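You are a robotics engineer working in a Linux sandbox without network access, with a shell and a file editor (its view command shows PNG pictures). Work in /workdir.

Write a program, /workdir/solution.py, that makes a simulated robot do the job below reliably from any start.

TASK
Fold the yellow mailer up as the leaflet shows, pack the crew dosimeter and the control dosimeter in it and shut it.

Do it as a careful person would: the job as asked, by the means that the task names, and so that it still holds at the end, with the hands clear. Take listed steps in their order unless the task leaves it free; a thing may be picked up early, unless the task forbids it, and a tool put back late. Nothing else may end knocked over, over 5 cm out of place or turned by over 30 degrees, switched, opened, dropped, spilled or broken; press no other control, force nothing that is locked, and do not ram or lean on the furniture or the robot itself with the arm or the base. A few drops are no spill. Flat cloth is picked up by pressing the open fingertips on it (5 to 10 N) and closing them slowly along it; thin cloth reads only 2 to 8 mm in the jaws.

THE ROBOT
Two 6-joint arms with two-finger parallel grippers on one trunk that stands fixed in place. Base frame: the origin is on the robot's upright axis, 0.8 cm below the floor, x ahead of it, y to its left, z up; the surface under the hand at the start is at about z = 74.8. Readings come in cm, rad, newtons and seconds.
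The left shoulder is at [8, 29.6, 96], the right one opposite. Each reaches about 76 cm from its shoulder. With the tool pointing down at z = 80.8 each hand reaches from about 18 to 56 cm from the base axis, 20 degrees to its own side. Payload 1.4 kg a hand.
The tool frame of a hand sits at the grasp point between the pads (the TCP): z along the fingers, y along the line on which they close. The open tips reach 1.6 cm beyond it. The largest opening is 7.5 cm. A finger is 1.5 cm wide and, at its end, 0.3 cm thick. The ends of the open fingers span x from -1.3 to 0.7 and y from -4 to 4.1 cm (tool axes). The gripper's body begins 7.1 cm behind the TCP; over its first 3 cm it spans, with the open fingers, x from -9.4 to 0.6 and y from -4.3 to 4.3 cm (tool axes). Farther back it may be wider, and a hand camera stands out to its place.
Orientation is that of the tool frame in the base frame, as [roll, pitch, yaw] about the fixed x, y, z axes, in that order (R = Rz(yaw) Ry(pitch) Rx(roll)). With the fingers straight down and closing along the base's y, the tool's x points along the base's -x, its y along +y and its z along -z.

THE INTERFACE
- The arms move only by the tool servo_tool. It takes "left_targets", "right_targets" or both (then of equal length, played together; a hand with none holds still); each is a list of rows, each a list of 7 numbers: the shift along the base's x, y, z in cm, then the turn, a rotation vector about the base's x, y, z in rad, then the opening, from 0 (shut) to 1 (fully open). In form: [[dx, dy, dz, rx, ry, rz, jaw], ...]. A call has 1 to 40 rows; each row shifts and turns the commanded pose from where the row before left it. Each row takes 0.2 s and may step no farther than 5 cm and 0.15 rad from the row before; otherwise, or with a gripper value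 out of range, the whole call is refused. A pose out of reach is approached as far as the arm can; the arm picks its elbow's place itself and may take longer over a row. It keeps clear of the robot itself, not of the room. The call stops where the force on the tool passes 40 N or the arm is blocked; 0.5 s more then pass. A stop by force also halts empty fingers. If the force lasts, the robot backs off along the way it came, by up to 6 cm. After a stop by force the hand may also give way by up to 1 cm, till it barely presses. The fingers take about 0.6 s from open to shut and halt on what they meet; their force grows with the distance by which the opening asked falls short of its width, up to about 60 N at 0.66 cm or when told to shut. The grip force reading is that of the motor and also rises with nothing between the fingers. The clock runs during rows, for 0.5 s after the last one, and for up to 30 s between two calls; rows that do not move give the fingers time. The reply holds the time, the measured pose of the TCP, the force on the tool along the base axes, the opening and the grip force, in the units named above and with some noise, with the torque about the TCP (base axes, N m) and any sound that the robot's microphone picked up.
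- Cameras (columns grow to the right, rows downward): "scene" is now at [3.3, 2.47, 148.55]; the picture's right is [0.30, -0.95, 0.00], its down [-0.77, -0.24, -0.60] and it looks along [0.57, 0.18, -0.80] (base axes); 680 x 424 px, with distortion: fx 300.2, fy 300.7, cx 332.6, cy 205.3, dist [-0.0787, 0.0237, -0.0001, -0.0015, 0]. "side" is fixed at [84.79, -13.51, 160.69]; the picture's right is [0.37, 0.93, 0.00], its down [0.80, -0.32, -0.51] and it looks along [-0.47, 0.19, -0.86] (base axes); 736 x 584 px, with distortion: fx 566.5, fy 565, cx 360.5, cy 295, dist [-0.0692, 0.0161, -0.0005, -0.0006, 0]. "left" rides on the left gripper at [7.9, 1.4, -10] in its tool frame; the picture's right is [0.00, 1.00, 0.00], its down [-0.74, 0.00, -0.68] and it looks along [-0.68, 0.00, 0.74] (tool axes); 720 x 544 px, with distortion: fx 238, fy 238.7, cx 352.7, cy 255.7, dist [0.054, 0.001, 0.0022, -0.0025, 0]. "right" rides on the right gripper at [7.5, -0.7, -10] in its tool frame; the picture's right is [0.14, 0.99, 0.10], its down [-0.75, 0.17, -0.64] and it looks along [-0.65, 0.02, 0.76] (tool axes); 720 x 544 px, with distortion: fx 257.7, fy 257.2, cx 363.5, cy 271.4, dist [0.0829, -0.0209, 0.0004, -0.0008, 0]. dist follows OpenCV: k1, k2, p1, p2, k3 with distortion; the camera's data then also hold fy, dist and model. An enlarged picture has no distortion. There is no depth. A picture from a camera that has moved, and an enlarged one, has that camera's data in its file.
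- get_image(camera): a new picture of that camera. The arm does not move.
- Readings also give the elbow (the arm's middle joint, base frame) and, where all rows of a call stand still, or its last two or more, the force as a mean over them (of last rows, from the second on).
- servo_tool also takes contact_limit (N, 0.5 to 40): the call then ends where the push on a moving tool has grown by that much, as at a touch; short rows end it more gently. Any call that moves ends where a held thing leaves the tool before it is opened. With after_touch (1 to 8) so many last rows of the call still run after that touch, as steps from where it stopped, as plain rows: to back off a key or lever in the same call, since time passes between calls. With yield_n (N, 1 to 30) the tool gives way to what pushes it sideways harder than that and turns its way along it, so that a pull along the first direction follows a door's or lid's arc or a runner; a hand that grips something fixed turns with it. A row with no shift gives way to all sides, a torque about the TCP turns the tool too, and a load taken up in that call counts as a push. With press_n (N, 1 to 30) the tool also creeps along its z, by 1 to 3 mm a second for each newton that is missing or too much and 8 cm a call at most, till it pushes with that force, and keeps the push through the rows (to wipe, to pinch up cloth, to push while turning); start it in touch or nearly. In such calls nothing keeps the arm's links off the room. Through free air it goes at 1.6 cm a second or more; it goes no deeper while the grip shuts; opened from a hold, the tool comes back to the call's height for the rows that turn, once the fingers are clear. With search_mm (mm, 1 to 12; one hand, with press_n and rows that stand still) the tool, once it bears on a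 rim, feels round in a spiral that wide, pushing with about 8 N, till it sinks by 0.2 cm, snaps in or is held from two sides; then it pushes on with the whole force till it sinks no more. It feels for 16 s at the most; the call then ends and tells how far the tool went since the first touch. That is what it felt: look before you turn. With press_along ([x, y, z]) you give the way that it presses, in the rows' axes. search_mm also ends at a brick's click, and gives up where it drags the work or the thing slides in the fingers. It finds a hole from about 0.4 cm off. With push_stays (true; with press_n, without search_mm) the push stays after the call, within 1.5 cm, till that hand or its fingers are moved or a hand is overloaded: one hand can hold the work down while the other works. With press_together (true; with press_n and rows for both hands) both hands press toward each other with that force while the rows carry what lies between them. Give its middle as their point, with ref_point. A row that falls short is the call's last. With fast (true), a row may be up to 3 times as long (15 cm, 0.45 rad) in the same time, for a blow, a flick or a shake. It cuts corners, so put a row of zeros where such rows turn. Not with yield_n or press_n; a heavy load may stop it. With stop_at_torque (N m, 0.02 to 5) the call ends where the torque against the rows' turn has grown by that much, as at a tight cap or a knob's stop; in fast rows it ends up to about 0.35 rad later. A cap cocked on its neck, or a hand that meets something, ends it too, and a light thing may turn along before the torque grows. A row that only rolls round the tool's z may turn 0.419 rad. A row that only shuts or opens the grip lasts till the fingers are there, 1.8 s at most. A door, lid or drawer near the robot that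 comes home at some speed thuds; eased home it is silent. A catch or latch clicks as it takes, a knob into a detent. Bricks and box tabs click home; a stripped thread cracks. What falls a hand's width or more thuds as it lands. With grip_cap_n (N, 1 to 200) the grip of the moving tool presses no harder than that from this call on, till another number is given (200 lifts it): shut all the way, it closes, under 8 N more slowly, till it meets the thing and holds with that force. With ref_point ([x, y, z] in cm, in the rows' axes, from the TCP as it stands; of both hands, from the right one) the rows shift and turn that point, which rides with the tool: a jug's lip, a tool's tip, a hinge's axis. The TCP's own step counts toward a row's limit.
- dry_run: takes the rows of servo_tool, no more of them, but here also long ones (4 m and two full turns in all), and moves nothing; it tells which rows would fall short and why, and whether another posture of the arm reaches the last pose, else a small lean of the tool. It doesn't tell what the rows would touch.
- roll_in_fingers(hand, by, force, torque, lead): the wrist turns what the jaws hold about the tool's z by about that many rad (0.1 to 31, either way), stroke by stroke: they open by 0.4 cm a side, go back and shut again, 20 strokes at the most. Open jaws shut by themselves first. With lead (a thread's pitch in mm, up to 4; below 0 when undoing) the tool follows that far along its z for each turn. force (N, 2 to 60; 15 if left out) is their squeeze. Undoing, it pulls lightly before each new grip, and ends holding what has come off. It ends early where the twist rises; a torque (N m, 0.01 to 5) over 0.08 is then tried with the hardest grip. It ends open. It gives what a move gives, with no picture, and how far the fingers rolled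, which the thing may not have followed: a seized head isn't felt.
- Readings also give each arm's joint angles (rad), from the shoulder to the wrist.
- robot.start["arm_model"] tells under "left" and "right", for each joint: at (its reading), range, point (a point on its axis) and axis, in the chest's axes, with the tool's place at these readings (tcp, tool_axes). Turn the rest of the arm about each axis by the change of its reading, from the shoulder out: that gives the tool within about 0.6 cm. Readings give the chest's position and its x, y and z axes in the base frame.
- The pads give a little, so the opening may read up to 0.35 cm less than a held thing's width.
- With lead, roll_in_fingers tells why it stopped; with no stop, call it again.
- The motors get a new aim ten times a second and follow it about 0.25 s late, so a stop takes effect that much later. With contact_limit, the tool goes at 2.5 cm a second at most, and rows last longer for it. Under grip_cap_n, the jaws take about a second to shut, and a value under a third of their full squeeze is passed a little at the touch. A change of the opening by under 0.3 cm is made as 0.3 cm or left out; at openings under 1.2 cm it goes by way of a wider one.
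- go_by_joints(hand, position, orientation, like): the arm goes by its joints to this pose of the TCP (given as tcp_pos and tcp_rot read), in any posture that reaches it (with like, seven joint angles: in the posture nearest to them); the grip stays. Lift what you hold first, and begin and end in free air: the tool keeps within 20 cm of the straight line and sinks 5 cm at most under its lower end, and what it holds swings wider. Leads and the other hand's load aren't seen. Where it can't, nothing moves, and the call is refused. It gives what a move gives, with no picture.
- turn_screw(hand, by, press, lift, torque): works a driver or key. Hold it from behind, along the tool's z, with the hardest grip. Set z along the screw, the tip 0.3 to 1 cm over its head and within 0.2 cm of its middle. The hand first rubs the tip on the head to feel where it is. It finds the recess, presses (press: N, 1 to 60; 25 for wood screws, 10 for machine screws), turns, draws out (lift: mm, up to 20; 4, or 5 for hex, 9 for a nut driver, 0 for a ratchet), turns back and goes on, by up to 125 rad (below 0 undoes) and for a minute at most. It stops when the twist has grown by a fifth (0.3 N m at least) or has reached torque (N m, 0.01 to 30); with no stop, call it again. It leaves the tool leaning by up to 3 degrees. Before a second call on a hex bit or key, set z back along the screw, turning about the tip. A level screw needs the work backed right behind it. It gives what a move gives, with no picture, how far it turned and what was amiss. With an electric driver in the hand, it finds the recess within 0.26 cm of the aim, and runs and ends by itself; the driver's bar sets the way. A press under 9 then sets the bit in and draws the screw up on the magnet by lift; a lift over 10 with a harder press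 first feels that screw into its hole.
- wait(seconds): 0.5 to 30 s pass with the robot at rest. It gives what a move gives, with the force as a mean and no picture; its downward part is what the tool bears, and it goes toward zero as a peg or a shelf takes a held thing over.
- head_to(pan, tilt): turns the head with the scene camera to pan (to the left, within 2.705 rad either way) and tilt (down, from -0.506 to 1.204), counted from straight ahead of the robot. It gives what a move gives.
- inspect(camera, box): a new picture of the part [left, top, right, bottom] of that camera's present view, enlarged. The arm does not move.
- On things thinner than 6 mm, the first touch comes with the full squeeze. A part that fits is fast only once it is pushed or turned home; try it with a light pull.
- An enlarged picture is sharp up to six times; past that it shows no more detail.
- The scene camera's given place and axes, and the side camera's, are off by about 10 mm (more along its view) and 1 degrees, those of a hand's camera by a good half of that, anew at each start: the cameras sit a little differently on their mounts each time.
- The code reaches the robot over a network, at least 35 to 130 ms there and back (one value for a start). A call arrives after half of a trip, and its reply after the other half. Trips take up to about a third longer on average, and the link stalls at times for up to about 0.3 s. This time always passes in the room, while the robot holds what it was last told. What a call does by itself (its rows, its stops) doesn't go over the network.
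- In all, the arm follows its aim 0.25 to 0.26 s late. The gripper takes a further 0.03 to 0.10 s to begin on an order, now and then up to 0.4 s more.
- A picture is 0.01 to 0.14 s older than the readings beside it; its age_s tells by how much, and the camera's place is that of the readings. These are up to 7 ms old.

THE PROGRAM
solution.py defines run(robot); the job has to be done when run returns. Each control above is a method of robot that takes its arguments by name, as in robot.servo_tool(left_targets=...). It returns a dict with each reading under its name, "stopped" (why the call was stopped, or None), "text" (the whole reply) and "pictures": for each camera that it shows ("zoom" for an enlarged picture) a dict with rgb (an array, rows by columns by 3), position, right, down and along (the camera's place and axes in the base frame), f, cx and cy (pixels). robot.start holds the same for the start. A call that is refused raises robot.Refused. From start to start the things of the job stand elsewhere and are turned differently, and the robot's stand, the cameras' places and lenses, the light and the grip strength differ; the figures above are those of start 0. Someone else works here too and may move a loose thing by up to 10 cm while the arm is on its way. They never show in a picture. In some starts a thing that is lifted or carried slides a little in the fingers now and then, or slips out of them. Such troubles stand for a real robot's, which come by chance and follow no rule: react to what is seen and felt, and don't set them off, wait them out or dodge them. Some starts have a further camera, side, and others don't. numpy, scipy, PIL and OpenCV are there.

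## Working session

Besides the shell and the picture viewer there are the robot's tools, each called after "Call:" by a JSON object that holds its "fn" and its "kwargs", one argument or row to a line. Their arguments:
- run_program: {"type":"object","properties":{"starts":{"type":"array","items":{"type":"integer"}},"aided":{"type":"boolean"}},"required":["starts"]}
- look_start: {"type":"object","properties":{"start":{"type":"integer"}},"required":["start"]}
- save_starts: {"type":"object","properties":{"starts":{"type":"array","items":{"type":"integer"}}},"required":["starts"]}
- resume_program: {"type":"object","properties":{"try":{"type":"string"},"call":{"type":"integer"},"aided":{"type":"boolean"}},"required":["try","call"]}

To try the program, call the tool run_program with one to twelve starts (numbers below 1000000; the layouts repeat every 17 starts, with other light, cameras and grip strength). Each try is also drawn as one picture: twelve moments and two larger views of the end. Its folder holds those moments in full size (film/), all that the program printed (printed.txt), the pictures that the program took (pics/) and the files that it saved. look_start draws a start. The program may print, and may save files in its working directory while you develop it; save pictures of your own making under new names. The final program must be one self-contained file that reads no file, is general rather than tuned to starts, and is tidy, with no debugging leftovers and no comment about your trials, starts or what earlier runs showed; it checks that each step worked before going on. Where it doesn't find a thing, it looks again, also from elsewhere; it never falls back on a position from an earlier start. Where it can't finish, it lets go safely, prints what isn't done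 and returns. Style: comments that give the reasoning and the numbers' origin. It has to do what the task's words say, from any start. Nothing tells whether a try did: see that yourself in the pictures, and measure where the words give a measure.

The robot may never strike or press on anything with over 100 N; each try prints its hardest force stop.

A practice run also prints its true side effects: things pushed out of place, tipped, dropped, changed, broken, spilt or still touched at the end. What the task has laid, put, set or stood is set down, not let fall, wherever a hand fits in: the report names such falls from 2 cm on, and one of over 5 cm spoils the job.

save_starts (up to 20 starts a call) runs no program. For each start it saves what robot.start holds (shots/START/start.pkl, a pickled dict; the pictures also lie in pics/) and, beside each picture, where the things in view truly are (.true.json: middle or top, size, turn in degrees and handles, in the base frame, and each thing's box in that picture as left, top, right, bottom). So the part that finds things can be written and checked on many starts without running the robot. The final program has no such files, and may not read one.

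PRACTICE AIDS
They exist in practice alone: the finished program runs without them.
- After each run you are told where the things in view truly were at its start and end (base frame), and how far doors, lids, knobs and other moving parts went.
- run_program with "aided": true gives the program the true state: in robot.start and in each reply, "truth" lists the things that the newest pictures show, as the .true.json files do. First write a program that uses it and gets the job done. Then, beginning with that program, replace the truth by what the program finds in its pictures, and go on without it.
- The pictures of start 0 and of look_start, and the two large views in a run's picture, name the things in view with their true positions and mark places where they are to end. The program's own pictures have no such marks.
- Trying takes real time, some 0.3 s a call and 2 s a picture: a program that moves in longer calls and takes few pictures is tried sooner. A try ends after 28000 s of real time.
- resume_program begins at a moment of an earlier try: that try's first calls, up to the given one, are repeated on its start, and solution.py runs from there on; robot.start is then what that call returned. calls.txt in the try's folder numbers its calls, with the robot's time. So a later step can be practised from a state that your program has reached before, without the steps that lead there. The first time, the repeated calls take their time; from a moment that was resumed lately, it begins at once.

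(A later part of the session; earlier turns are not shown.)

```bash
cd /workdir/dev && cat job0.py
```

```text
# ---------------------------------------------------------------- the job

TABLE = 74.5  # a first guess at the table's height, from the robot's description
CARD = 0.06  # the jaws read 0.1 or more on the card, and 0 when squeezed shut on nothing
SET = 12  # seconds for which a bend is held: the crease then keeps about 0.6 of it, so square takes 150 degrees
SHUT = 84  # the lid's least angle when it is shut, as far as the cameras can tell
# How much the entries of the mailer's state may change between two looks, and what is added once its walls stand.
PLACE = dict(x=1.5, y=1.5, yaw=5)
STANDING = dict(PLACE, front=3, back=6, lid=8, tuck=8)


class Frame:
    """Places (u, v, z) from a point on the table: u toward the side s, v away from the robot, z up."""

    def __init__(self, x, y, z, yaw=-90):
        self.origin, self.axes = np.array([x, y, z], float), rot(Z, yaw)

    def point(self, s, place):
        return self.origin + self.axes @ (np.array([s, 1, 1]) * place)

    def place(self, s, point):
        return (point - self.origin) @ self.axes * [s, 1, 1]

    def swung(self, pivot, degrees):
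        """This frame with its z tipped toward the robot, about a crease that runs along u through the pivot."""
        frame = Frame(*self.origin)
        frame.axes = self.axes @ rot(X, degrees)
        frame.origin += (self.axes - frame.axes) @ pivot
        return frame

    def at(self, s, place, lean=0, pitch=0, spin=0, gap=0, finger=0, push=(0, 0, 0)):
        """The aim that has hand s's fingertips at a place; with finger +1 the inner one, with -1 the outer one.

        At no angles the fingers point down and close along u, the camera on the robot's side. lean tips the hand's
        body outward and pitch toward the robot; spin turns it about the fingers, at -90 with the camera outward.
        The steps choose these angles to keep the fingers' 10 cm wide roots and the camera clear of standing card,
        of the other hand and of the robot's beam, within the wrist's range.
        """
        R = self.axes @ rot(Y, s * lean) @ rot(X, pitch) @ np.c_[-Y, -X, -Z] @ rot(Z, s * spin)
        pos = self.point(s, place) - TIP * R[:, 2] - s * finger * gap / 2 * R[:, 1]
        return Aim(pos, R, gap, self.point(s, push) - self.origin)


def outward(angle):
    """The way along a flap that is raised by that angle about a crease along v."""
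    return np.array([cosd(angle), 0, sind(angle)])


def forward(angle):
    """The way along a flap that is tipped by that angle from upright toward the robot."""
    return np.array([0, -sind(angle), cosd(angle)])


def polar(u, v, r, angle, behind=0):
    """The place r out on a flap that is hinged at u and raised by that angle, or so far behind its outer face."""
    return (u, v, 0.1) + r * outward(angle) + behind * np.array([sind(angle), 0, max(-cosd(angle), 0)])


class Job:
    """The steps of the job. Each ends by checking its result, and can be begun again where it has failed."""

    def __init__(self, robot):
        self.robot, self.rig = robot, Rig(robot)
        self.eyes = Eyes(self.rig)
        self.box = dict(L=17.2, W=11.9, H=5.2, z=TABLE)  # a mailer of middling size, till this one is measured
        self.unsure = {}  # the flaps that have been worked on since the last look, with the angles that they may have
        self.views = []  # the pictures of the last look
        self.table = None  # the free table, on the map
        self.lane = self.lid_side = None  # where the flat blank is to lie, and at which hand its lid points there
        self.home = None  # where the mailer is to stand after that
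        self.holder = None  # the hand that holds the mailer, and by which part
        self.heard = {}  # for each side, how many clicks there had been before it was rolled
        self.halves = None  # the half of the box for each dosimeter

    @property
    def sizes(self):
        return self.box['L'], self.box['W'], self.box['H']

    def frame(self, turned=0):
        return Frame(self.box['x'], self.box['y'], self.box['z'] - 0.1, self.box['yaw'] + turned)

    def parked(self, s):
        """Out of the head camera's view of the table."""
        return Frame(24, 0, 0).at(s, (48, 0, 94))

    def aside(self, s):
        """Out of the head camera's view of the mailer."""
        return Frame(32, 0, self.box['z']).at(s, (36, 0, 14), 15)

    def eased(self, s):
        """The aim at which a hand that pushes stays where it is and pushes no more."""
        return self.rig.aim[s]._replace(pos=self.rig.pose(s).pos, push=0 * Z)

    def lifted(self, s, by):
        return [self.eased(s), moved(self.eased(s), by * Z)]

    def bear(self, aims, force):
        """Lowers the hands from these aims till each presses with most of that force; gives the shift each needed."""
        shifts = dict.fromkeys(aims, 0 * Z)
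        for _ in range(5):
            pressing = {s: moved(aim, shifts[s])._replace(push=-force * Z) for s, aim in aims.items()}
            self.rig.move(pressing, speed=4, hold=0.4)
            light = [s for s in aims if self.rig.force(s)[2] < 0.7 * force]
            if not light:
                return shifts
            shifts.update({s: shifts[s] - 0.3 * Z for s in light})
        raise Failed('a fingertip finds nothing to press on')

    def pin(self, s, frame, u, force, lean, over):
        """Holds the flat card down with a fingertip, hard enough for the friction to beat the other hand's push."""
        self.rig.move({s: [frame.at(s, (u, 0, z), lean) for z in (over, 1.3)]})
        self.bear({s: frame.at(s, (u, 0, 0.4), lean)}, force)

    def pinch(self, s, path, force, part):
        self.rig.move({s: path}, speed=8, hold=1, grip_cap_n=force)
        require(self.holds(s), f'the {part} is not in the jaws')

    def holds(self, s):
        return CARD < self.rig.reading(s).gap < 1

    def withdraw(self, s):
        """Opens a hand and draws it back along its fingers, though not toward the other arm."""
        free = self.eased(s)._replace(gap=max(4, self.rig.reading(s).gap))
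        way = 0.12 * Z - free.rot[:, 2]
        way[1] *= s * way[1] < 0
        back = reachable(s, [moved(free, by * way) for by in (8, 6, 4, 0)])
        self.rig.move({s: [self.eased(s), free, back, self.aside(s)]})
        self.rig.settle(s)

    def let_go(self):
        if self.holder:
            self.withdraw(self.holder[0])
        self.holder = None

    def stand_back(self):
        """Takes both hands off the work, the one that holds it last."""
        for s in sorted(SIDES, key=lambda s: s in (self.holder or ())):
            for _ in range(3):
                with suppress(Failed, self.robot.Refused):
                    self.withdraw(s)
                    break
        self.holder = None

    def expect(self, flaps, angle, otherwise):
        """Notes the angle that these flaps are about to get, and those that the next look is to try as well."""
        self.box = {**self.box, **dict.fromkeys(flaps, angle)}
        self.unsure.update(dict.fromkeys(flaps, otherwise))

    def look(self, doubts, expected=(), hand=None):
        """Measures the entries of the mailer's state that doubts names, starting from what is expected of them.

        A hand's camera may help the head's.
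        """
        state, doubts = {**self.box, **dict(expected)}, {**dict.fromkeys(self.unsure, 10), **doubts}
        for wide in False, True:
            if wide:  # it is not where it should be
                state = find_mailer(self.eyes.scene(), state, doubts, state['yaw'] + np.arange(-60, 61, 6))
            points = np.vstack([*corners(state).values(), *corners({**state, **dict.fromkeys(self.unsure, 0)}).values()])
            middle = (points.min(0) + points.max(0)) / 2
            self.views = [self.eyes.scene(middle, np.linalg.norm(points - middle, axis=1).max() + 4)]
            self.views += [self.eyes.hand(hand)] if hand else []
            for name, angles in self.unsure.items():
                state[name] = max(angles, key=lambda a: sum(view.overlap({**state, name: a}) for view in self.views)
                                  - abs(a - state[name]))
            found = fit(self.views, state, doubts, (24, 16, 10, 6, 3))[0]
            hits, seen = self.views[0].support(found, 2.5)
            if hits > max(25, 0.55 * seen):
                self.box, self.unsure = found, {}
                return found
        raise Failed('the mailer does not look as it should')

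    # ------------------------------------------------------------ getting ready

    def survey(self):
        """Finds the blank and the table, and uses the blank's outline to calibrate the arms and the cameras."""
        rig, eyes, doubts = self.rig, self.eyes, dict(PLACE, L=1.5, W=1, H=0.5)

        def lies_there():
            view = eyes.scene(middle, 30)
            view.pos, view.axes = view.shifted(shift)
            hits, seen = view.support(box)
            return hits > max(150, 0.7 * seen)

        rig.move({s: self.parked(s) for s in SIDES}, speed=22)
        for pan in 0, 0.05, 0.3, -0.3:
            self.robot.head_to(pan=pan, tilt=1.05)
            rig.wait(0.5)
            whole = eyes.scene()
            whole.doubt = (0.01, 0.01)
            box = find_mailer(whole, self.box, doubts, range(-180, 180, 6))
            middle = corners(box)['back'].mean(0)
            zoom = eyes.scene(middle, 30)
            box, (shift,) = fit([zoom], box, doubts, (10, 6, 3, 2))
            if lies_there():
                sightings = [self.sight(s, box) for s in SIDES]
                if lies_there() and min(map(len, sightings)) >= 4:
                    break
        else:
            raise Failed('the flat mailer is not made out')
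        eyes.learn_hue([zoom], box)
        for s, pairs in zip(SIDES, sightings):
            eyes.learn_hue([view for view, _ in pairs], box, s)
        self.box = eyes.calibrate(box, (zoom, relative(box, *zoom.shifted(shift))), sum(sightings, []))
        self.table = find_table(eyes.scene(), self.box) & (abs(PLAN[..., 1] - middle[1]) < 56)

    def sight(self, s, box):
        """Pictures of the blank from a hand's camera, in postures like those that the work will use."""
        over, sightings = Frame(np.clip(box['x'], 36, 40), -s * np.clip(-s * box['y'], 0, 8), TABLE), []
        for place, angles in (((6, -2, 14), (0, 0, 0)), ((14, -4, 12), (45, 0, 0)), ((12, 0, 8), (36, 0, -90)),
                              ((4, 3, 14), (25, -12, -90)), ((4, 0, 10), (25, 35, -90)), ((-4, -4, 8), (0, 0, -45)),
                              ((5, 0, 7), (-20, 10, 0)), ((8, 0, 6), (0, 30, 0)), ((8, 0, 8), (48, 28, 30))):
            self.rig.move({s: over.at(s, place, *angles)}, speed=20, hold=0.4)
            view = self.eyes.hand(s)
            resection = self.eyes.resect(view, box)
            if resection:
                sightings.append((view, resection))
        self.rig.move({s: self.parked(s)}, speed=22, hold=0.4)
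        return sightings

    def free(self, *ys):
        """From which x to which the table is free at all of these y: from its front edge to the leaflet."""
        lines = self.table[:, [cell((0, y))[1] for y in ys]]
        return CELL * lines.argmax(0).max(), PLAN[-1, 0, 0] - CELL * lines[::-1].argmax(0).max()

    def dosimeter(self, name):
        """Finds a dosimeter on the table; if need be with the arms elsewhere, since they may hide it."""
        def find(view):
            return find_dosimeter(view, name, self.table, self.box['z'])

        for stance in None, self.parked, self.aside:
            if stance:
                self.rig.move({s: stance(s) for s in SIDES}, speed=20, hold=0.4)
            brick = find(self.eyes.scene())
            brick = brick and find(self.eyes.scene(brick.foot, 13))
            for s in SIDES if stance else ():
                brick = brick or find(self.eyes.hand(s))
            if brick:
                return brick
        raise Failed(f'the {name} dosimeter is not seen')

    def shove(self, brick, goal):
        """Slides a dosimeter over the table with a fingertip on its top, leaning the hand as far as the reach needs."""
        s = 1 if brick.foot[1] + goal[1] < 0 else -1
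        way = np.array([*goal, brick.foot[2]]) - brick.foot

        def at(share, z, push=0 * Z):
            foot = brick.foot + share * way
            back = shoulder(s) - foot
            frame = Frame(*foot, np.degrees(np.arctan2(s * back[1], s * back[0])))
            lean = np.interp(np.hypot(*back[:2]), (17, 35, 70), (-24, 10, 58))  # close by, away from the robot's body
            return frame.at(s, (0, 0, THICK + z), lean)._replace(push=push)

        self.rig.move({s: [at(0, 7), at(0, 1.2)]}, speed=18)
        with suppress(Failed):  # it may have been moved meanwhile; the caller looks again in any case
            z = 0.2 + self.bear({s: at(0, 0.2)}, 5)[s][2]
            self.rig.move({s: [at(t, z, 2 * unit(way) - 5 * Z) for t in np.linspace(0.1, 1, 6)]}, speed=7)
        self.rig.move({s: self.lifted(s, 6) + [self.parked(s)]}, speed=18)
        self.rig.settle(s)

    def in_lane(self, box):
        x, y, yaw = self.lane
        return abs(wrap(box['yaw'] - yaw)) < 6 and np.hypot(box['x'] - x, box['y'] - y) < 1.7

    def stroke(self, box):
        """The next stroke that drags the flat blank toward its lane: its states, and each fingertip's path."""
        (L, W, H), miss = self.sizes, wrap(self.lane[2] - box['yaw'])
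        spots = np.array([(x, y, 0) for x in range(-18, 19, 2) for y in range(-10, 26, 2)
                          if (abs(x) < L / 2 - 2.5 and 2.5 - W / 2 - H < y < 1.5 * W + H - 1)
                          or (abs(y) < W / 2 - 2 and abs(x) < L / 2 + H)])

        def underway(gone, turned):
            """The blank after that share of its way, turned by that angle about its back crease."""
            first, last, now = (rot(Z, box['yaw'] + angle)[:2, 1] * W / 2 for angle in (0, miss, turned))
            x, y = (1 - gone) * (first + [box['x'], box['y']]) + gone * (last + self.lane[:2]) - now
            return {**box, 'x': x, 'y': y, 'yaw': box['yaw'] + turned}

        def plan(gone, most):
            states = [underway(t * gone, t * miss / np.ceil(abs(miss) / most + 0.01)) for t in np.linspace(0, 1, 7)]
            paths = np.array([spots @ rot(Z, state['yaw']).T + [state[k] for k in 'xyz'] for state in states])
            # The best pair of spots stays on the table and within reach, with room between the hands.
            on_table = paths[..., 0] - max(33, self.free(-15, 15)[0] + 2)
            left, right = (np.minimum(on_table, 47 - np.linalg.norm((paths - shoulder(s))[..., :2], axis=2)).min(0)
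                           for s in SIDES)
            apart = (paths[:, :, None, 1] - paths[:, None, :, 1]).min(0)
            margin = np.minimum(np.minimum.outer(left, right), 0.7 * (apart - 14))
            best = np.unravel_index(margin.argmax(), margin.shape)
            return min(margin.max(), 0), states, {s: paths[:, i] for s, i in zip(SIDES, best)}

        return max((plan(gone, most) for most in (60, 35, 20) for gone in (1, 0.6, 0.3)), key=lambda p: p[0])[1:]

    def make_room(self):
        """Chooses where to work, and slides the dosimeters out of the way of card and hands."""
        box = self.look(PLACE)

        def cost(place):
            # Both hands reach best 39 ahead. The floor has to lie on the table, and the hands need 11 behind it.
            x, y = place
            return (max(0, self.free(y - 8, y + 8)[0] + box['W'] / 2 + 1 - x) + 0.3 * abs(x - 39) + 0.15 * abs(y)
                    + max(0, x + box['W'] / 2 + 11 - self.free(y - 22, y + 22)[1]))

        self.home = min(product(range(37, 47), range(-6, 7)), key=cost)
        lanes = {s: (max(35, self.free(10 * s, -30 * s)[0] + 5), 4 * s, 90 + 90 * s) for s in SIDES}
        s = min(SIDES, key=lambda s: abs(wrap(lanes[s][2] - box['yaw'])) + 15 * lanes[s][0])
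        self.lane, self.lid_side = lanes[s], s
        states = [box]
        while not self.in_lane(states[-1]) and len(states) < 70:
            states += self.stroke(states[-1])[0]
        rings = [ring for state in states for ring in corners(state).values()]
        # Where the palms come down near the table: at the blank's ends, and later at both side flaps.
        for x, left, right in (self.lane[0], 26 * s, -39 * s), (self.home[0], self.home[1] + 32, self.home[1] - 32):
            rings.append([(x - 5, left), (x + 10, left), (x + 10, right), (x - 5, right)])
        rings.append([self.home + 21 * np.array([cosd(a), sind(a)]) for a in range(0, 360, 15)])
        clear = depth_in(drawn(rings) == 0) - 5.5  # half of a dosimeter's diagonal
        reach = np.hypot(PLAN[..., 0] - 6, abs(PLAN[..., 1]) - 30)
        spots = PLAN[(clear > 2) & (depth_in(self.table) > 7) & (reach > 26) & (reach < 62)]
        for name in 'crew', 'control':
            for tries_left in range(4, -1, -1):
                brick = self.dosimeter(name)
                if clear[cell(brick.foot)] > 0:
                    break
                require(tries_left and len(spots), f'the {name} dosimeter is in the way')
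                self.shove(brick, spots[np.linalg.norm(spots - brick.foot[:2], axis=1).argmin()])
            spots = spots[np.linalg.norm(spots - brick.foot[:2], axis=1) > 11]

    def slide(self):
        """Drags the blank into its lane with a fingertip of each hand."""
        def at(s, i, z, force=0):
            # The card's friction on the table is 0.4 of the push.
            push = force * (0.4 * unit(tips[s][i] - tips[s][i - 1]) - Z)
            return Frame(*tips[s][i]).at(s, z * Z, 10, 10)._replace(push=push)

        rig, box = self.rig, self.look(PLACE)
        for _ in range(9):
            if self.in_lane(box):
                return
            states, tips = self.stroke(box)
            rig.move({s: [at(s, 0, 7), at(s, 0, 1.2)] for s in SIDES}, speed=20)
            shifts = self.bear({s: at(s, 0, 0.2) for s in SIDES}, 5)
            rig.move({s: [moved(at(s, i, 0.2, 5), shifts[s]) for i in range(1, 7)] for s in SIDES}, speed=7)
            rig.move({s: self.lifted(s, 5) + [self.aside(s)] for s in SIDES}, speed=18, hold=0.2)
            box = self.look(PLACE, states[-1])
        raise Failed('the blank does not slide into place')

    # ------------------------------------------------------------ front and back wall
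    # The blank lies with its lid toward hand s. Flat card gives no grip, and a fresh crease is too stiff to start
    # by a short flap's edge. So the long lid end is started first, and then levers the front wall off the table.

    def look_at_walls(self):
        self.expect(['back'], 0, range(0, 91, 15))
        self.expect(['front'], 0, (0, 30, 60))
        return self.look(dict(PLACE, front=8, back=8, lid=5, tuck=5), dict(tilt=0))

    def start_lid(self):
        """Pins the back wall and pushes a fingertip up along the tuck flap's edge, till that stays off the table."""
        rig, (_, W, H), s = self.rig, self.sizes, self.lid_side

        def edge(a):
            return polar(W / 2 + H, 0, W - 0.2, a) + (H - 0.55) * outward(1.4 * a) - 0.1 * Z

        def at(shift, push=0 * Z, a=0):
            # The finger stays square to the card, within the angle of friction, so that the edge does not slip off.
            return frame.at(s, edge(a) + shift, lean - 1.05 * a, push=push)

        self.pin(-s, self.frame(90 * s), -W / 2 - 1.5, 12, 25, over=4)
        for lean in -5, -9, -2, -12, -7:
            frame = self.frame(90 * s)
            rig.move({s: [at(1.2 * X + 4 * Z), at(1.2 * X + 1.2 * Z)]}, speed=15)
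            rig.move({s: [at(1.2 * X, -3 * Z), at(-0.8 * X, (-3, 0, -3)), at(-0.8 * X, (-5, 0, -2.5))]}, speed=4)
            touch = frame.place(s, rig.tip(s)) - edge(0)
            rig.move({s: [at(touch, 1.5 * Z - (4 if a else 5) * outward(a), a) for a in range(0, 25, 3)]}, speed=8)
            rig.move({s: [at(touch + X + Z, a=24), self.aside(s)]}, hold=0.2)
            box = self.look(dict(PLACE, lid=5, tuck=5))
            if corners(box)['tuck'][:, 2].max() > box['z'] + 0.9:
                return rig.move({-s: self.lifted(-s, 2)})
        raise Failed('the edge of the tuck flap does not come up')

    def raise_back(self):
        """Takes the tuck flap and pulls the back wall up by it, while the other hand pins the floor."""
        rig, (_, W, H), s = self.rig, self.sizes, self.lid_side
        frame = self.frame(90 * s)

        def at(beyond, a, lean, gap=0, push=0 * Z):
            return frame.at(s, polar(W / 2, 0, 2 * H + W - 0.75 + beyond, a), lean, gap=gap, finger=-1, push=push)

        def pull(a, force=0):
            return reachable(s, [at(-3.2, a, np.clip(88 - a, low, 58), 0, force * outward(a)) for low in (12, 18, 24)])

        self.pin(-s, frame, 0.5, 14, 35, over=2)
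        u, _, z = frame.place(s, corners(self.box)['tuck'].mean(0))
        under = max(0, np.degrees(np.arctan2(z, u - W / 2)) - 7)
        rig.move({s: [at(3, under + 8, 55, 3), at(2, under + 2.5, 55, 3)]})
        if not under:
            # A finger that is pushed tip first over the table jams. So it feels for the table and goes in just above.
            rig.move({s: at(1.2, 0, 55, 3, -2 * Z)}, speed=4, hold=0.2)
            skim = (frame.place(s, rig.tip(s))[2] - 1.5 * sind(55) + 0.3) * Z
            rig.move({s: [moved(at(beyond, 0, 55, 3), skim) for beyond in (1.8, -1.6)]}, speed=5)
        steps = [(-2, max(under, 7), 58, 3), (-2.4, max(under + 3, 15), 60, 3), (-3.2, max(under + 6, 24), 60, 2)]
        rig.move({s: [at(*step) for step in steps]}, speed=8)
        self.pinch(s, pull(steps[-1][1] + 1), 30, 'tuck flap')
        rig.move({s: [pull(a, 3) for a in range(35, 96, 10) if a > under]}, hold=2)
        # The crease keeps some 40 degrees, so lowering the lid again tips the floor up like a seesaw.
        rig.move({s: [pull(a) for a in (90, 80, 70, 60)]})
        rig.move({-s: self.lifted(-s, 2) + [frame.at(-s, (W / 2 + H + 4, 3, 4), 45), self.aside(-s)]})
        rig.move({s: [pull(a) for a in (50, 40, 30, 20, 11)]}, speed=10, hold=0.4)
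        box = self.look(dict(PLACE, tilt=10, back=10, lid=8, tuck=10), dict(tilt=28, front=0, back=38, lid=0, tuck=20))
        require(box['tilt'] > 15, 'the front wall does not come off the table')

    def grip_wall(self, angle, tilt=0, out=2.3, gap=0):
        """The jaws on the front wall from beyond its edge, with the wall and the floor at these angles to the table."""
        s, W = -self.lid_side, self.box['W']
        place = polar(-W / 2, 3, W, tilt) + out * outward(angle)
        return self.frame(-90 * s).at(s, place, min(90 - angle, 57), gap=gap, push=-2 * Z * (tilt == 0))

    def take_wall(self):
        s, tilt = -self.lid_side, self.box['tilt']
        angle = tilt + self.box['front']
        self.rig.move({s: [self.grip_wall(angle, tilt, out, 5) for out in (self.box['H'] + 4, 2.3)]})
        self.pinch(s, self.grip_wall(angle, tilt), 30, 'front wall')
        self.holder = s, 'wall'

    def fold_walls(self):
        """Takes the front wall and folds both walls well past upright, as they will spring back."""
        rig, (_, W, H), s = self.rig, self.sizes, self.lid_side
        front = self.grip_wall

        def back(a, lean, force=2, r=H + 1.5):
            return self.frame(90 * s).at(s, polar(W / 2, 3, r, a, 0.3), lean, push=force * outward(a + 90))

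        if self.look_at_walls()['front'] < 25:
            if self.box['back'] < 10:
                self.start_lid()
            self.raise_back()
            self.take_wall()
            free, tilt = rig.aim[s]._replace(gap=2), self.box['tilt']
            rig.move({s: [free, moved(free, self.frame(90 * s).axes @ (7 * s, 0, 2.8))]}, speed=8)
            rig.move({-s: [front(tilt + 12, 0.7 * tilt), front(52, 0.4 * tilt), front(65, 3)]}, speed=8)
        else:
            self.take_wall()
        rig.move({-s: [front(a) for a in range(80, 123, 7) if leeway(-s, front(a)) > 0.1]}, speed=8)
        rig.move({-s: front(98)}, speed=8)
        require(self.holds(-s), 'the front wall has slipped from the jaws')
        under_lid = [back(18, 62, 0, 2 * H + W - 4.5), back(32, 62, 0, H + 6.5), back(55, 62, 0, H + 3)]
        rig.move({s: under_lid + [back(75, 60, 1.5)]}, speed=8)
        bowing = [front(a) for a in (90, 72, 60, 50, 40)]  # out of the lid's way
        rig.move({s: [back(90, 55), back(110, 45), back(130, 38)], -s: bowing}, speed=7)
        rig.move({s: [back(145, 32), back(158, 30, 3)]}, speed=6)
        rig.wait(SET)
        easing = [back(a, lean, 0) for a, lean in ((155, 32), (140, 36), (120, 42), (100, 50), (80, 50))]
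        rig.move({s: easing + [back(35, 45, 0, 12), self.aside(s)]}, speed=10)
        rig.move({-s: [front(a) for a in (55, 75, 90)]}, speed=8, hold=0.2)
        self.expect(['back'], 85, (40, 62, 85))
        box = self.look(dict(STANDING, front=5, back=8), dict(tilt=0, front=88, lid=8, tuck=3))
        require(box['back'] > 70, 'the back wall does not stay up')

    def turn_round(self):
        """Turns the mailer by its front wall till that faces the robot, or as far as the wrist goes."""
        if not self.holder:
            self.look(dict(STANDING, front=15), dict(front=58))
            self.take_wall()
        rig, s, box = self.rig, -self.lid_side, self.box
        grip, origin, whole = self.eased(s), self.frame().origin, wrap(-90 - box['yaw'])

        def at(t, angle):
            R = rot(Z, t * angle)
            return Aim(origin + R @ (grip.pos - origin) + [*t * (self.home - origin[:2]), 0.5], R @ grip.rot)

        angle = max((a for a in np.linspace(0, whole, 51) if not a or leeway(s, at(1, a)) > 0.12), key=abs)
        rig.move({s: [at(t, angle) for t in np.linspace(0, 1, 7)]}, speed=10)
        free = rig.aim[s]._replace(gap=5)
        rig.move({s: [free, moved(free, 6 * Z), self.aside(s)]}, hold=0.2)
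        self.holder = None
        expected = dict(x=self.home[0], y=self.home[1], yaw=box['yaw'] + angle, front=58)
        box = self.look(dict(STANDING, front=10, back=3), expected)
        require(abs(wrap(box['yaw'] + 90)) < 35, 'the mailer has not turned with the hand')
```

```bash
cd /workdir/dev && cat job1.py job2.py job3.py
```

```text
    # ------------------------------------------------------------ ears and side walls
    # The light mailer slides at any touch, so one hand holds its front wall while the other folds.

    def grip_front(self, s, gap=0, up=0, out=0, push=0):
        """Hand s across the front wall, leaning out of the other arm's way till its fingers just clear the side wall."""
        L, W, H = self.sizes
        return self.frame().at(s, (L / 2 - 4.9, -W / 2 - 0.05 - out, H - 2.4 + up), 51, 1, -90, gap, push=-push * Z)

    def take_front(self, s):
        """Pinches the front wall, sets it upright and brings the mailer square before the robot."""
        if self.holder == (s, 'front') and self.holds(s):
            return
        self.let_go()
        rig, box = self.rig, self.look(dict(STANDING, front=10))
        out = (box['H'] - 1.5) * cosd(box['front'])
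        rig.move({s: [self.grip_front(s, 5, up, out) for up in (5, 0.3)]})
        closing = [self.grip_front(s, 5 * k, 0.3, out * (0.4 + 0.6 * k)) for k in np.linspace(1, 0, 6)]
        self.pinch(s, closing, FULL_GRIP, 'front wall')
        self.holder, up = (s, 'front'), rig.pose(s).pos[2] - self.grip_front(s).pos[2]
        box.update(x=self.home[0], y=self.home[1], yaw=-90, front=89)
        rig.move({s: self.grip_front(s, up=up, push=2)}, speed=5, hold=0.4)
        box = self.look(STANDING)
        require(np.hypot(box['x'] - self.home[0], box['y'] - self.home[1]) < 3, 'the mailer has not come along')

    def fold_ears(self, s):
        """Sweeps a fingertip round each ear's crease till the ear lies nearly on its wall."""
        self.take_front(-s)
        rig, (L, W, H), frame = self.rig, self.sizes, self.frame()

        def back(a, r=0.46 * W - 1.6, behind=0):
            # Low on the ear, or the push would fold the back wall instead; but not so low as to slip under it.
            z, pitch, spin = (np.interp(a, (20, 75, 160), marks) for marks in ((1.2, 2.3, 1.8), (25, 25, 36), (15, 15, 30)))
            u, v = r * cosd(a) + 0.4 * sind(a), r * sind(a) - 0.6 * cosd(a)  # beside the ear by half a fingertip
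            return frame.at(s, (L / 2 - 0.22 + u, W / 2 + behind - v, z + 0.15 * behind), 46, pitch, spin)

        def front(a, r=3.2, z=H - 2.6):
            u, v = r * cosd(a) + 0.6 * sind(a), r * sind(a) - 0.4 * cosd(a)
            return frame.at(s, (L / 2 - 0.22 + u, v - W / 2, z), 36, -5, -90)

        ears = ('back ear', s), ('front ear', s)
        self.expect(ears, 88, range(-8, 90, 12))
        rig.move({s: [moved(back(0, 10), 3 * Z), back(0, 8, 2.7), back(0, behind=2.7)]})
        rig.move({s: [back(a) for a in range(4, 165, 20)]}, speed=6)
        rig.wait(SET)
        rig.move({s: [back(a) for a in (140, 115, 90)] + [back(35, 7)]}, speed=8)
        rig.move({s: [front(25, 10, 4), front(-15, 8.5), front(-30, 4)]})
        rig.move({s: [front(a) for a in range(0, 169, 24)]}, speed=6, hold=3)
        rig.move({s: [front(a) for a in (140, 115, 90)] + [front(35, 8), self.aside(s)]}, speed=10, hold=0.2)
        box = self.look(STANDING)
        require(min(box[ear] for ear in ears) > 65, f'a {HAND[s]} ear does not stay folded')

    def under_side(self, s, r, angle):
        """A fingertip under the side flap, r from its crease."""
        lean, pitch = (np.interp(angle, (25, 92), ends) for ends in ((50, 40), (20, 32)))
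        return self.frame().at(s, polar(self.box['L'] / 2, -1, r, angle, 0.3), lean, pitch)

    def over_side(self, s, a, lean, gap=None, force=2, up=0):
        """The inner fingertip on the inner wall, when that is rolled over by the angle a; the outer one behind the wall."""
        L, _, H = self.sizes
        r = H - 1.8
        place = (L / 2 - 0.3 - r * sind(a) + 0.3 * cosd(a), -1, H + 0.2 + r * cosd(a) + 0.15 * sind(a) + up)
        gap = gap or (r * sind(a) + 0.8) / cosd(lean)
        return self.frame().at(s, place, lean, 32, gap=gap, finger=1, push=-force * outward(a))

    def raise_side(self, s):
        """Lifts the mailer by its front wall, gets a finger under the side flap and stands that up."""
        self.take_front(-s)
        rig, held, end = self.rig, self.rig.aim[-s], 2 * self.box['H'] + 0.4
        self.expect([('outer', s)], 45, range(0, 80, 10))
        rig.move({-s: moved(held, 4.5 * Z + 0.7 * X), s: self.under_side(s, end + 3, 9)})
        rig.move({s: [self.under_side(s, end + 2, 5), self.under_side(s, end - 2, 8)]}, speed=6)
        rig.move({-s: held, s: self.under_side(s, end - 2, 22)}, speed=6)
        require(self.holds(-s), 'the front wall has slipped from the jaws')
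        rig.move({s: [self.under_side(s, end - 2, a) for a in (40, 60, 78, 92)]}, speed=8, hold=4)
        easing = [self.under_side(s, end + beyond, a) for beyond, a in ((-2, 70), (-2, 40), (3, 30))]
        rig.move({s: easing + [self.aside(s)]}, speed=8, hold=0.2)
        box = self.look({**STANDING, ('top', s): 10}, {('top', s): 5})
        require(box['outer', s] > 28, f'the {HAND[s]} side flap does not stay up')

    def lean_lid(self, s):
        """Pinches a wing and bends the lid back on the back wall, so that the wings clear the side flaps.

        The wall is left upright: if it leans back, its ears stand higher than the side walls that are to roll over them.
        """
        rig, (L, W, H), box = self.rig, self.sizes, self.box

        def at(back, lid, out=0, gap=0):
            frame = self.frame().swung((0, W / 2, 0), back - 90).swung((0, W / 2, H), lid)
            return frame.at(s, (L / 2 + out, W / 2, H + 0.4 * W + 0.3 * out), 58, 0, -90, gap)

        rig.move({s: [at(box['back'], box['lid'], out, 5) for out in (H + 3, 0)]})
        self.pinch(s, at(box['back'], box['lid']), FULL_GRIP, 'wing')
        rig.move({s: [at(98, 0), at(104, -28)]}, speed=4, hold=1.6)  # the wall stops at 92, and the arms give the rest
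        rig.move({s: at(97, -10)}, speed=4, hold=0.4)
        free = rig.aim[s]._replace(gap=5)
        rig.move({s: [free, at(95, -10, H + 3, 5), self.aside(s)]}, hold=0.2)
        box = self.look(STANDING, dict(back=88, lid=-6))
        require(box['back'] > 82 and self.closed < 3, 'the lid does not lean back from an upright wall')

    def curl_flap(self, s):
        """With the outer finger behind the wall, the inner one rolls the flap over it and down."""
        rig, H = self.rig, self.box['H']
        if self.box.get(('top', s), 0) + self.box.get(('inner', s), 0) < 45:
            rig.move({s: [self.under_side(s, 2 * H + beyond, 25) for beyond in (4, -1.6)]})
            rig.move({s: [self.under_side(s, 2 * H - 1.6, a) for a in (40, 60, 78, 92)]}, speed=8)
            require(np.linalg.norm(rig.lag(s)) < 1.5, f'the {HAND[s]} side flap catches on something')
            start = [self.over_side(s, 10, 35, 4), self.over_side(s, 30, 30, 5.5)]
        else:  # rolled before, it has stayed curled
            start = [moved(self.over_side(s, 55, 25, 5.8), -s * out * Y) for out in (2 * H + 2, H)]
        self.expect([('outer', s)], 45, (45, 60, 75, 90))
        self.expect([('top', s), ('inner', s)], 45, (5, 45, 90))
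        tipping = [self.over_side(s, 55, 25, 5.8), self.over_side(s, 80, 22, 5.6)]
        rig.move({s: start + tipping}, speed=5, grip_cap_n=FULL_GRIP)
        rolling = [self.over_side(s, a, lean, force=force) for a, lean, force in ((100, 15, 2), (120, 7, 2), (140, 0, 0))]
        rig.move({s: rolling}, speed=4)
        require(np.linalg.norm(rig.lag(s)) < 1.8, f'the {HAND[s]} inner wall catches on something')

    def locked(self, s):
        """Whether both of a side's tabs have clicked into their slots."""
        return s in self.heard and self.rig.clicks >= self.heard[s] + 2

    def seat_tabs(self, s):
        """Pinches the double wall and rocks it, as its tabs scrape on the floor short of their slots.

        Leaned inward and then straightened, it lifts them over the floor; leaned inward again and pressed, it drives them in.
        """
        rig, (L, _, H) = self.rig, self.sizes

        def at(lean, force):
            return self.frame().at(s, (L / 2 - 0.3, -1, 2.8), lean, 32, push=-force * Z)

        for inward in -8, -11, -14:
            rig.move({s: self.over_side(s, 156, inward, force=0, up=0.7)}, speed=4)
            rig.move({s: at(inward, 0)}, speed=4, hold=1.6, grip_cap_n=20)
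            for lean in -3, 2, 7:
                if lean < 7 or rig.reading(s).gap > 0.9:  # the double wall is 0.6 thick
                    rig.move({s: at(lean, 2)}, speed=4, hold=0.4)
            for lean, force in (-6, 7), (-12, 7), (-17, 7), (-18, 11):
                if not self.locked(s):
                    rig.move({s: at(lean, force)}, speed=4, hold=0.4)
            if self.locked(s):
                break
        rig.move({s: at(-4, 6)}, speed=4)
        free = self.eased(s)._replace(gap=2.5)
        rig.move({s: [self.eased(s), free, moved(free, 4 * Z - 1.5 * X), self.aside(s)]}, hold=0.2)

    def roll_side(self, s):
        """Rolls the inner wall over the ears and locks it."""
        self.heard.setdefault(s, self.rig.clicks)
        if not self.locked(s):
            self.take_front(-s)
            if not self.locked(-s):  # once a side is locked, it keeps the back wall upright
                self.lean_lid(s)
            self.curl_flap(s)
            self.seat_tabs(s)
        require(self.locked(s), f'the {HAND[s]} tabs are not in their slots')
        self.expect([('outer', s)], 90, (45, 60, 75, 90))
        self.expect([('top', s), ('inner', s)], 90, [90])
        require(self.look(STANDING)['outer', s] > 78, f'the {HAND[s]} wall does not stand')
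    # ------------------------------------------------------------ packing

    def grip_brick(self, s, frame, up=0, gap=0, place=(0, 0), lean=0):
        """The jaws on a dosimeter's long sides, pitched so that in the box they clear both front wall and lid."""
        return frame.at(s, (place[0], place[1] - 1.3, 0.7 + up), lean, 29, gap=gap)

    def beside(self, s, up):
        return self.grip_brick(s, self.frame(), up, place=(self.box['L'] / 2 + self.box['H'] + 7, 0))

    def approach(self, brick):
        """The best way to take a dosimeter: the room that it leaves (cm), the hand, and the frame along the dosimeter."""
        (L, W, H), s = self.sizes, RIGHT if brick.foot[1] < self.box['y'] else LEFT
        card = [self.frame().point(s, (L / 2 + u, v * W, 0))[:2] for u, v in ((0, -0.5), (0, 0), (0, 0.5), (H - 1.7, 0.5))]

        def room(frame):
            """The hand has to be in reach, ahead of the robot's beam, and clear of wall and wing on its way."""
            reach = 15 * min(leeway(s, self.grip_brick(s, frame, up)) for up in (0, 6)) - 1.2
            hand = np.vstack(hand_shapes(self.grip_brick(s, frame, 0, 7.5)) + hand_shapes(self.beside(s, 0)))
            swept = cv2.convexHull(hand[:, :2].astype('f4'))
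            return min(reach, brick.foot[0] - BEAM - 17, *(-cv2.pointPolygonTest(swept, tuple(p), True) for p in card))

        frame = max((Frame(*brick.foot, yaw) for yaw in (brick.yaw - 90, brick.yaw + 90) if sind(yaw) < 0.25), key=room)
        return room(frame), s, frame

    def better_place(self, brick):
        """The nearest place with room to take a dosimeter; but first, one from where the hand can pass the wing."""
        def outside(y):
            return (y - self.box['y']) * np.sign(brick.foot[1] - self.box['y']) - self.box['L'] / 2 - self.box['H']

        spots = PLAN[::5, ::5][((depth_in(self.table) > 4.5) & (outside(PLAN[..., 1]) > 11))[::5, ::5]]
        spots = sorted(spots, key=lambda spot: np.linalg.norm(spot - brick.foot[:2]))
        require(spots, 'there is no room beside the box')
        if outside(brick.foot[1]) < 9.5:
            return spots[0]
        return max(spots, key=lambda spot: min(self.approach(brick._replace(foot=np.r_[spot, brick.foot[2]]))[0], 3))

    def carry(self, name, brick):
        """Lays a dosimeter in its half of the box; ends early where it has been moved or slips from the jaws."""
        rig, H, half = self.rig, self.box['H'], self.halves[name]
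        _, s, frame = self.approach(brick)

        def loaded():
            return rig.aim[s].gap == 0 and 3.5 < rig.reading(s).gap < 6

        def inside(z, v=0, gap=0):
            return self.grip_brick(s, self.frame(), up + z, gap, (s * half * (width / 2 + 0.55), v), -7 * s * half)

        def set_down(path):
            rig.move({s: path}, speed=5)
            free = self.eased(s)._replace(gap=width + 0.9)
            rig.move({s: free}, hold=0.4)
            rig.move({s: moved(free, 2.5 * Z)}, speed=10)

        rig.move({s: self.grip_brick(s, frame, 6, 7.5)}, speed=15, hold=0.4)
        near = find_dosimeter(self.eyes.hand(s), name, self.table, self.box['z']) or brick
        if np.linalg.norm(near.foot - brick.foot) < 2 and abs(sind(near.yaw - brick.yaw)) < 0.2:
            frame.origin = near.foot
            rig.move({s: [self.grip_brick(s, frame, up, 7.5) for up in (3.5, 0)]}, speed=6)
            rig.move({s: self.grip_brick(s, frame)}, hold=1, grip_cap_n=20)
        width, up = rig.reading(s).gap, frame.place(s, rig.tip(s))[2] - 0.7
        try:
            if loaded():  # low over the table, so that it would not fall far
                rig.move({s: [self.grip_brick(s, frame, 1.8), self.beside(s, 1.8)]}, speed=10, hold=0.2)
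            if loaded():
                self.look(PLACE)
                rig.move({s: [self.beside(s, H + 2.8), inside(H + 2.8)]}, speed=10)
                if loaded():
                    set_down([inside(0.8), inside(0.45, 0.3)])
                rig.move({s: [inside(H, -2, 2), self.beside(s, H + 2)]}, speed=10)
        finally:
            if loaded():
                set_down([self.eased(s)._replace(pos=np.r_[rig.pose(s).pos[:2], self.beside(s, up + 0.3).pos[2]])])
        rig.move({s: self.lifted(s, 2) + [self.parked(s)]}, speed=15, hold=0.2)

    def packed(self, name):
        """Whether a quarter or more of the dosimeter's top, of some 40 square cm, shows over the box's floor."""
        box = self.look(dict(PLACE, lid=8, tuck=8))
        coloured = from_above(self.views[0], tint(self.views[0], name), box['z'] + THICK) > 0.1
        return (coloured & drawn([corners(box)['floor']])).sum() * CELL ** 2 > 10

    def pack(self, name):
        self.let_go()
        if not self.halves:
            half = 1 if self.dosimeter('crew').foot[1] < self.dosimeter('control').foot[1] else -1
            self.halves = dict(crew=half, control=-half)
        for _ in range(7):
            if self.packed(name):
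                return
            brick = self.dosimeter(name)
            if self.approach(brick)[0] > 1:
                self.carry(name, brick)
            else:
                self.shove(brick, self.better_place(brick))
        raise Failed(f'the {name} dosimeter does not get into the box')

    # ------------------------------------------------------------ the lid

    @property
    def closed(self):
        """The lid's angle from upright."""
        return self.box['back'] + self.box['lid'] - 90

    def lid_frame(self, closed=0):
        """The frame that has the lid upright over the back wall, when it is in fact closed by that angle."""
        _, W, H = self.sizes
        frame = self.frame()
        frame.origin += H * cosd(self.box['back']) * frame.axes[:, 1]
        return frame.swung((0, W / 2, H), closed)

    def take_lid(self, s):
        """Comes down over the tuck flap and pinches the lid's upper edge, drawing it 10 degrees forward into reach."""
        self.let_go()
        box = self.look(dict(PLACE, lid=8, tuck=5), dict(front=90, back=89))
        if abs(wrap(box['yaw'] + 90)) > 7 or np.hypot(box['x'] - self.home[0], box['y'] - self.home[1]) > 3:
            self.take_front(s)
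            self.let_go()
            self.look(dict(PLACE, lid=8, tuck=5))
        L, W, H = self.sizes

        def at(up, opened):
            place = (L / 2 - 4 + 1.5 * up, W / 2 + opened * W * sind(10 - self.closed), H + W - 2 + up)
            return self.lid_frame(10).at(s, place, 48, 0, -90, 5 * opened)

        self.rig.move({s: [at(4, 1), at(0, 1)]})
        self.pinch(s, [at(0, opened) for opened in (0.7, 0.35, 0)], FULL_GRIP, 'lid')
        self.holder = s, 'lid'
        self.look(dict(PLACE, lid=5), dict(lid=11, tuck=0))

    def fold_wing(self, s):
        """Sweeps a fingertip round the wing's crease, as for the ears, while the other hand holds the lid."""
        self.take_lid(-s)
        rig, (L, W, H), frame, wing = self.rig, self.sizes, self.lid_frame(self.closed), ('wing', s)

        def at(a, r=H - 2.2, force=0):
            u, v = r * cosd(a) + 0.6 * sind(a), r * sind(a) - 0.4 * cosd(a)
            return frame.at(s, (L / 2 - 0.82 + u, W / 2 - v, H + 0.58 * W), 58, np.interp(a, (20, 150), (-5, 30)), -90,
                            push=(-force * sind(a), -force * cosd(a), 0))

        self.expect([wing], 92, range(0, 110, 12))
        rig.move({s: [at(-10, 11), at(-18, 7), at(-45, H - 1.4)]})
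        rig.steer(s, [at(a, force=2 * (0 < a < 150)) for a in range(0, 145, 18)], speed=6)
        rig.move({s: at(168)}, speed=6)
        rig.wait(SET - 2)
        rig.move({s: [at(a) for a in (140, 115, 90)] + [at(35, 8), self.aside(s)]}, speed=10, hold=0.2)
        require(self.look(dict(PLACE, lid=5))[wing] > 75, f'the {HAND[s]} wing does not stay folded')

    def fold_tuck(self, s):
        """Pinches the tuck flap and bends it past square. The wrist tips by 75 degrees; the lid leans back for more."""
        self.take_front(-s)
        rig, (L, W, H) = self.rig, self.sizes

        def at(closed, tipped, up=0, gap=0):
            frame = self.lid_frame(closed).swung((0, W / 2, H + W - 0.2), tipped - closed)
            return frame.at(s, (L / 2 - 6.5 + up, W / 2, H + W + 1.1 + up), 32, 0, -90, gap)

        tipped = max(10, self.closed + self.box['tuck'])
        above = at(self.closed, tipped, 5, 5)
        rig.move({s: [moved(above, -8 * s * Y), above, at(self.closed, tipped, 0, 5)]})
        self.pinch(s, at(self.closed, tipped), FULL_GRIP, 'tuck flap')
        self.expect(['tuck'], 60, (0, 30, 60))
        rig.move({s: [at(-15, max(tipped, 25)), at(-40, 55), at(-42, 75)]}, speed=6, hold=2)
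        # The lid is drawn forward again as far as the wrist allows, and let go about where both creases rest.
        closed = max((c for c in range(-15, 25, 5) if min(leeway(s, at(c, c + 48, up)) for up in (0, 4.5)) > 0.12),
                     default=-20)
        rig.move({s: [at(-20, 60), at(closed, closed + 48)]}, speed=6, hold=1)
        leaving = [at(closed - 12, closed + 44, up, gap) for up, gap in ((0, 0), (0, 4), (4.5, 4))]
        rig.move({s: leaving + [self.aside(s)]}, hold=0.2)
        box = self.look(dict(PLACE, lid=10), dict(back=89, lid=closed - 18))
        require(box['tuck'] > 45, 'the tuck flap does not stay folded')

    def view_lid(self, s):
        """Measures the lid from the side, by a hand's camera: from above, a half open lid has a shut one's outline."""
        self.rig.move({s: self.frame().at(s, (self.box['L'] / 2 + 12, 0, 5), 32, 0, -90, 7.5)}, hold=0.4)
        self.unsure.update(lid=range(-10, 91, 10), tuck=(30, 60, 90))
        self.look(PLACE, hand=s)

    def astride(self, s, closed, folded, push=(0, 0, 0), off=0.1):
        """The jaws astride the tuck flap's crease, one fingertip on the flap and the other on or over the lid."""
        _, W, H = self.sizes
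        crease = (0, W / 2, H + 0.3) + (W - 0.2) * forward(closed)  # a leaning fingertip's corner hangs 0.3 lower
        on_flap = crease + 2.6 * forward(closed + folded) + off * forward(closed + folded - 90)
        _, v, z = crease - 3.2 * forward(closed) + off * forward(closed - 90) - on_flap
        frame, gap = self.lid_frame().swung(on_flap, max(-5, np.degrees(np.arctan2(z, v)))), min(np.hypot(v, z), 5.2)
        aim = reachable(s, [frame.at(s, on_flap + gap / 2 * Y, lean, 0, -90, gap) for lean in range(36, 67, 6)])
        return aim._replace(push=self.frame().axes @ push)

    def lower_lid(self, s):
        """One finger lowers the lid while the other steers the tuck flap in behind the front wall."""
        rig, (_, W, H) = self.rig, self.sizes

        def clearing(by):
            """How far the lid is closed when the flap, hanging straight down, clears the front wall by that much."""
            return np.degrees(np.arccos((H - 0.55 + by) / (W - 0.2)))

        def stop(behind, out=0, up=0, push=0):
            """The other hand's fingertip behind the back wall, to take the push on the flap."""
            place = (out - 0.5, W / 2 + 0.4 + behind, H - 1.6 + up)
            return self.lid_frame().at(-s, place, 42, 0, -90, push=-push * Y)

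        start = self.astride(s, self.closed, self.box['tuck'], off=2)
        rig.move({s: [moved(start, Z - 12 * s * Y), start]})
        for closed, folded in zip(np.linspace(self.closed, clearing(3), 4), (62, 70, 76, 80)):
            rig.move({s: self.astride(s, closed, folded, -Z)}, speed=6)
        rig.move({-s: [stop(3, 14, 3), stop(3), stop(1.5)]})
        rig.move({-s: stop(0)}, speed=4)
        marks = (2.3, 150), (1.6, 168), (1, 184), (0, 186), (-0.7, 186), (-1.3, 184)
        steering = [self.astride(s, clearing(by), tipped - clearing(by), (0, 2.5, -1.5)) for by, tipped in marks]
        trim = rig.steer(s, steering, speed=4, others={-s: stop(0, push=2.5)})
        for by, folded in (-1.5, 60), (-2, 30), (-3, 15):  # the flap's finger swings out over the front wall
            rig.move({s: moved(self.astride(s, clearing(by), folded, -2 * Z), trim / 2), -s: stop(0.3)}, speed=4)
        rig.move({s: self.astride(s, 90, 0, -6 * Z)}, speed=3)
        rig.wait(SET + 3)
        rig.move({s: self.lifted(s, 4) + [self.aside(s)], -s: [stop(2), stop(2, 2, 4), self.aside(-s)]}, speed=6)
        self.box.update(lid=90, tuck=90)

    def shut_lid(self, s):
        self.let_go()
        self.view_lid(-s)
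        if self.closed < SHUT:
            self.lower_lid(s)
            self.view_lid(-s)
        require(self.closed >= SHUT, 'the lid does not stay shut')
        self.rig.move({hand: self.parked(hand) for hand in SIDES})

# The steps, in the leaflet's order.
STEPS = [('find the mailer', Job.survey),
         ('make room', Job.make_room),
         ('slide the blank within reach', Job.slide),
         ('fold the front and back walls', Job.fold_walls),
         ('turn the mailer round', Job.turn_round),
         ('fold the right ears', Job.fold_ears, RIGHT),
         ('fold the left ears', Job.fold_ears, LEFT),
         ('raise the left wall', Job.raise_side, LEFT),
         ('lock the left wall', Job.roll_side, LEFT),
         ('raise the right wall', Job.raise_side, RIGHT),
         ('lock the right wall', Job.roll_side, RIGHT),
         ('pack the crew dosimeter', Job.pack, 'crew'),
         ('pack the control dosimeter', Job.pack, 'control'),
         ('fold the right wing', Job.fold_wing, RIGHT),
         ('fold the left wing', Job.fold_wing, LEFT),
         ('fold the tuck flap', Job.fold_tuck, RIGHT),
         ('shut the lid', Job.shut_lid, RIGHT)]
TRIES = 3


def run(robot):
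    job = Job(robot)
    for i, (_, step, *arguments) in enumerate(STEPS):
        for _ in range(TRIES):
            try:
                step(job, *arguments)
                break
            except (Failed, robot.Refused) as trouble:
                print(f'Letting go: {trouble}.')
                job.stand_back()
        else:
            print('Not done: ' + ', '.join(what for what, *_ in STEPS[i:]) + '.')
            return
    print('The mailer is folded, packed and shut.')
```

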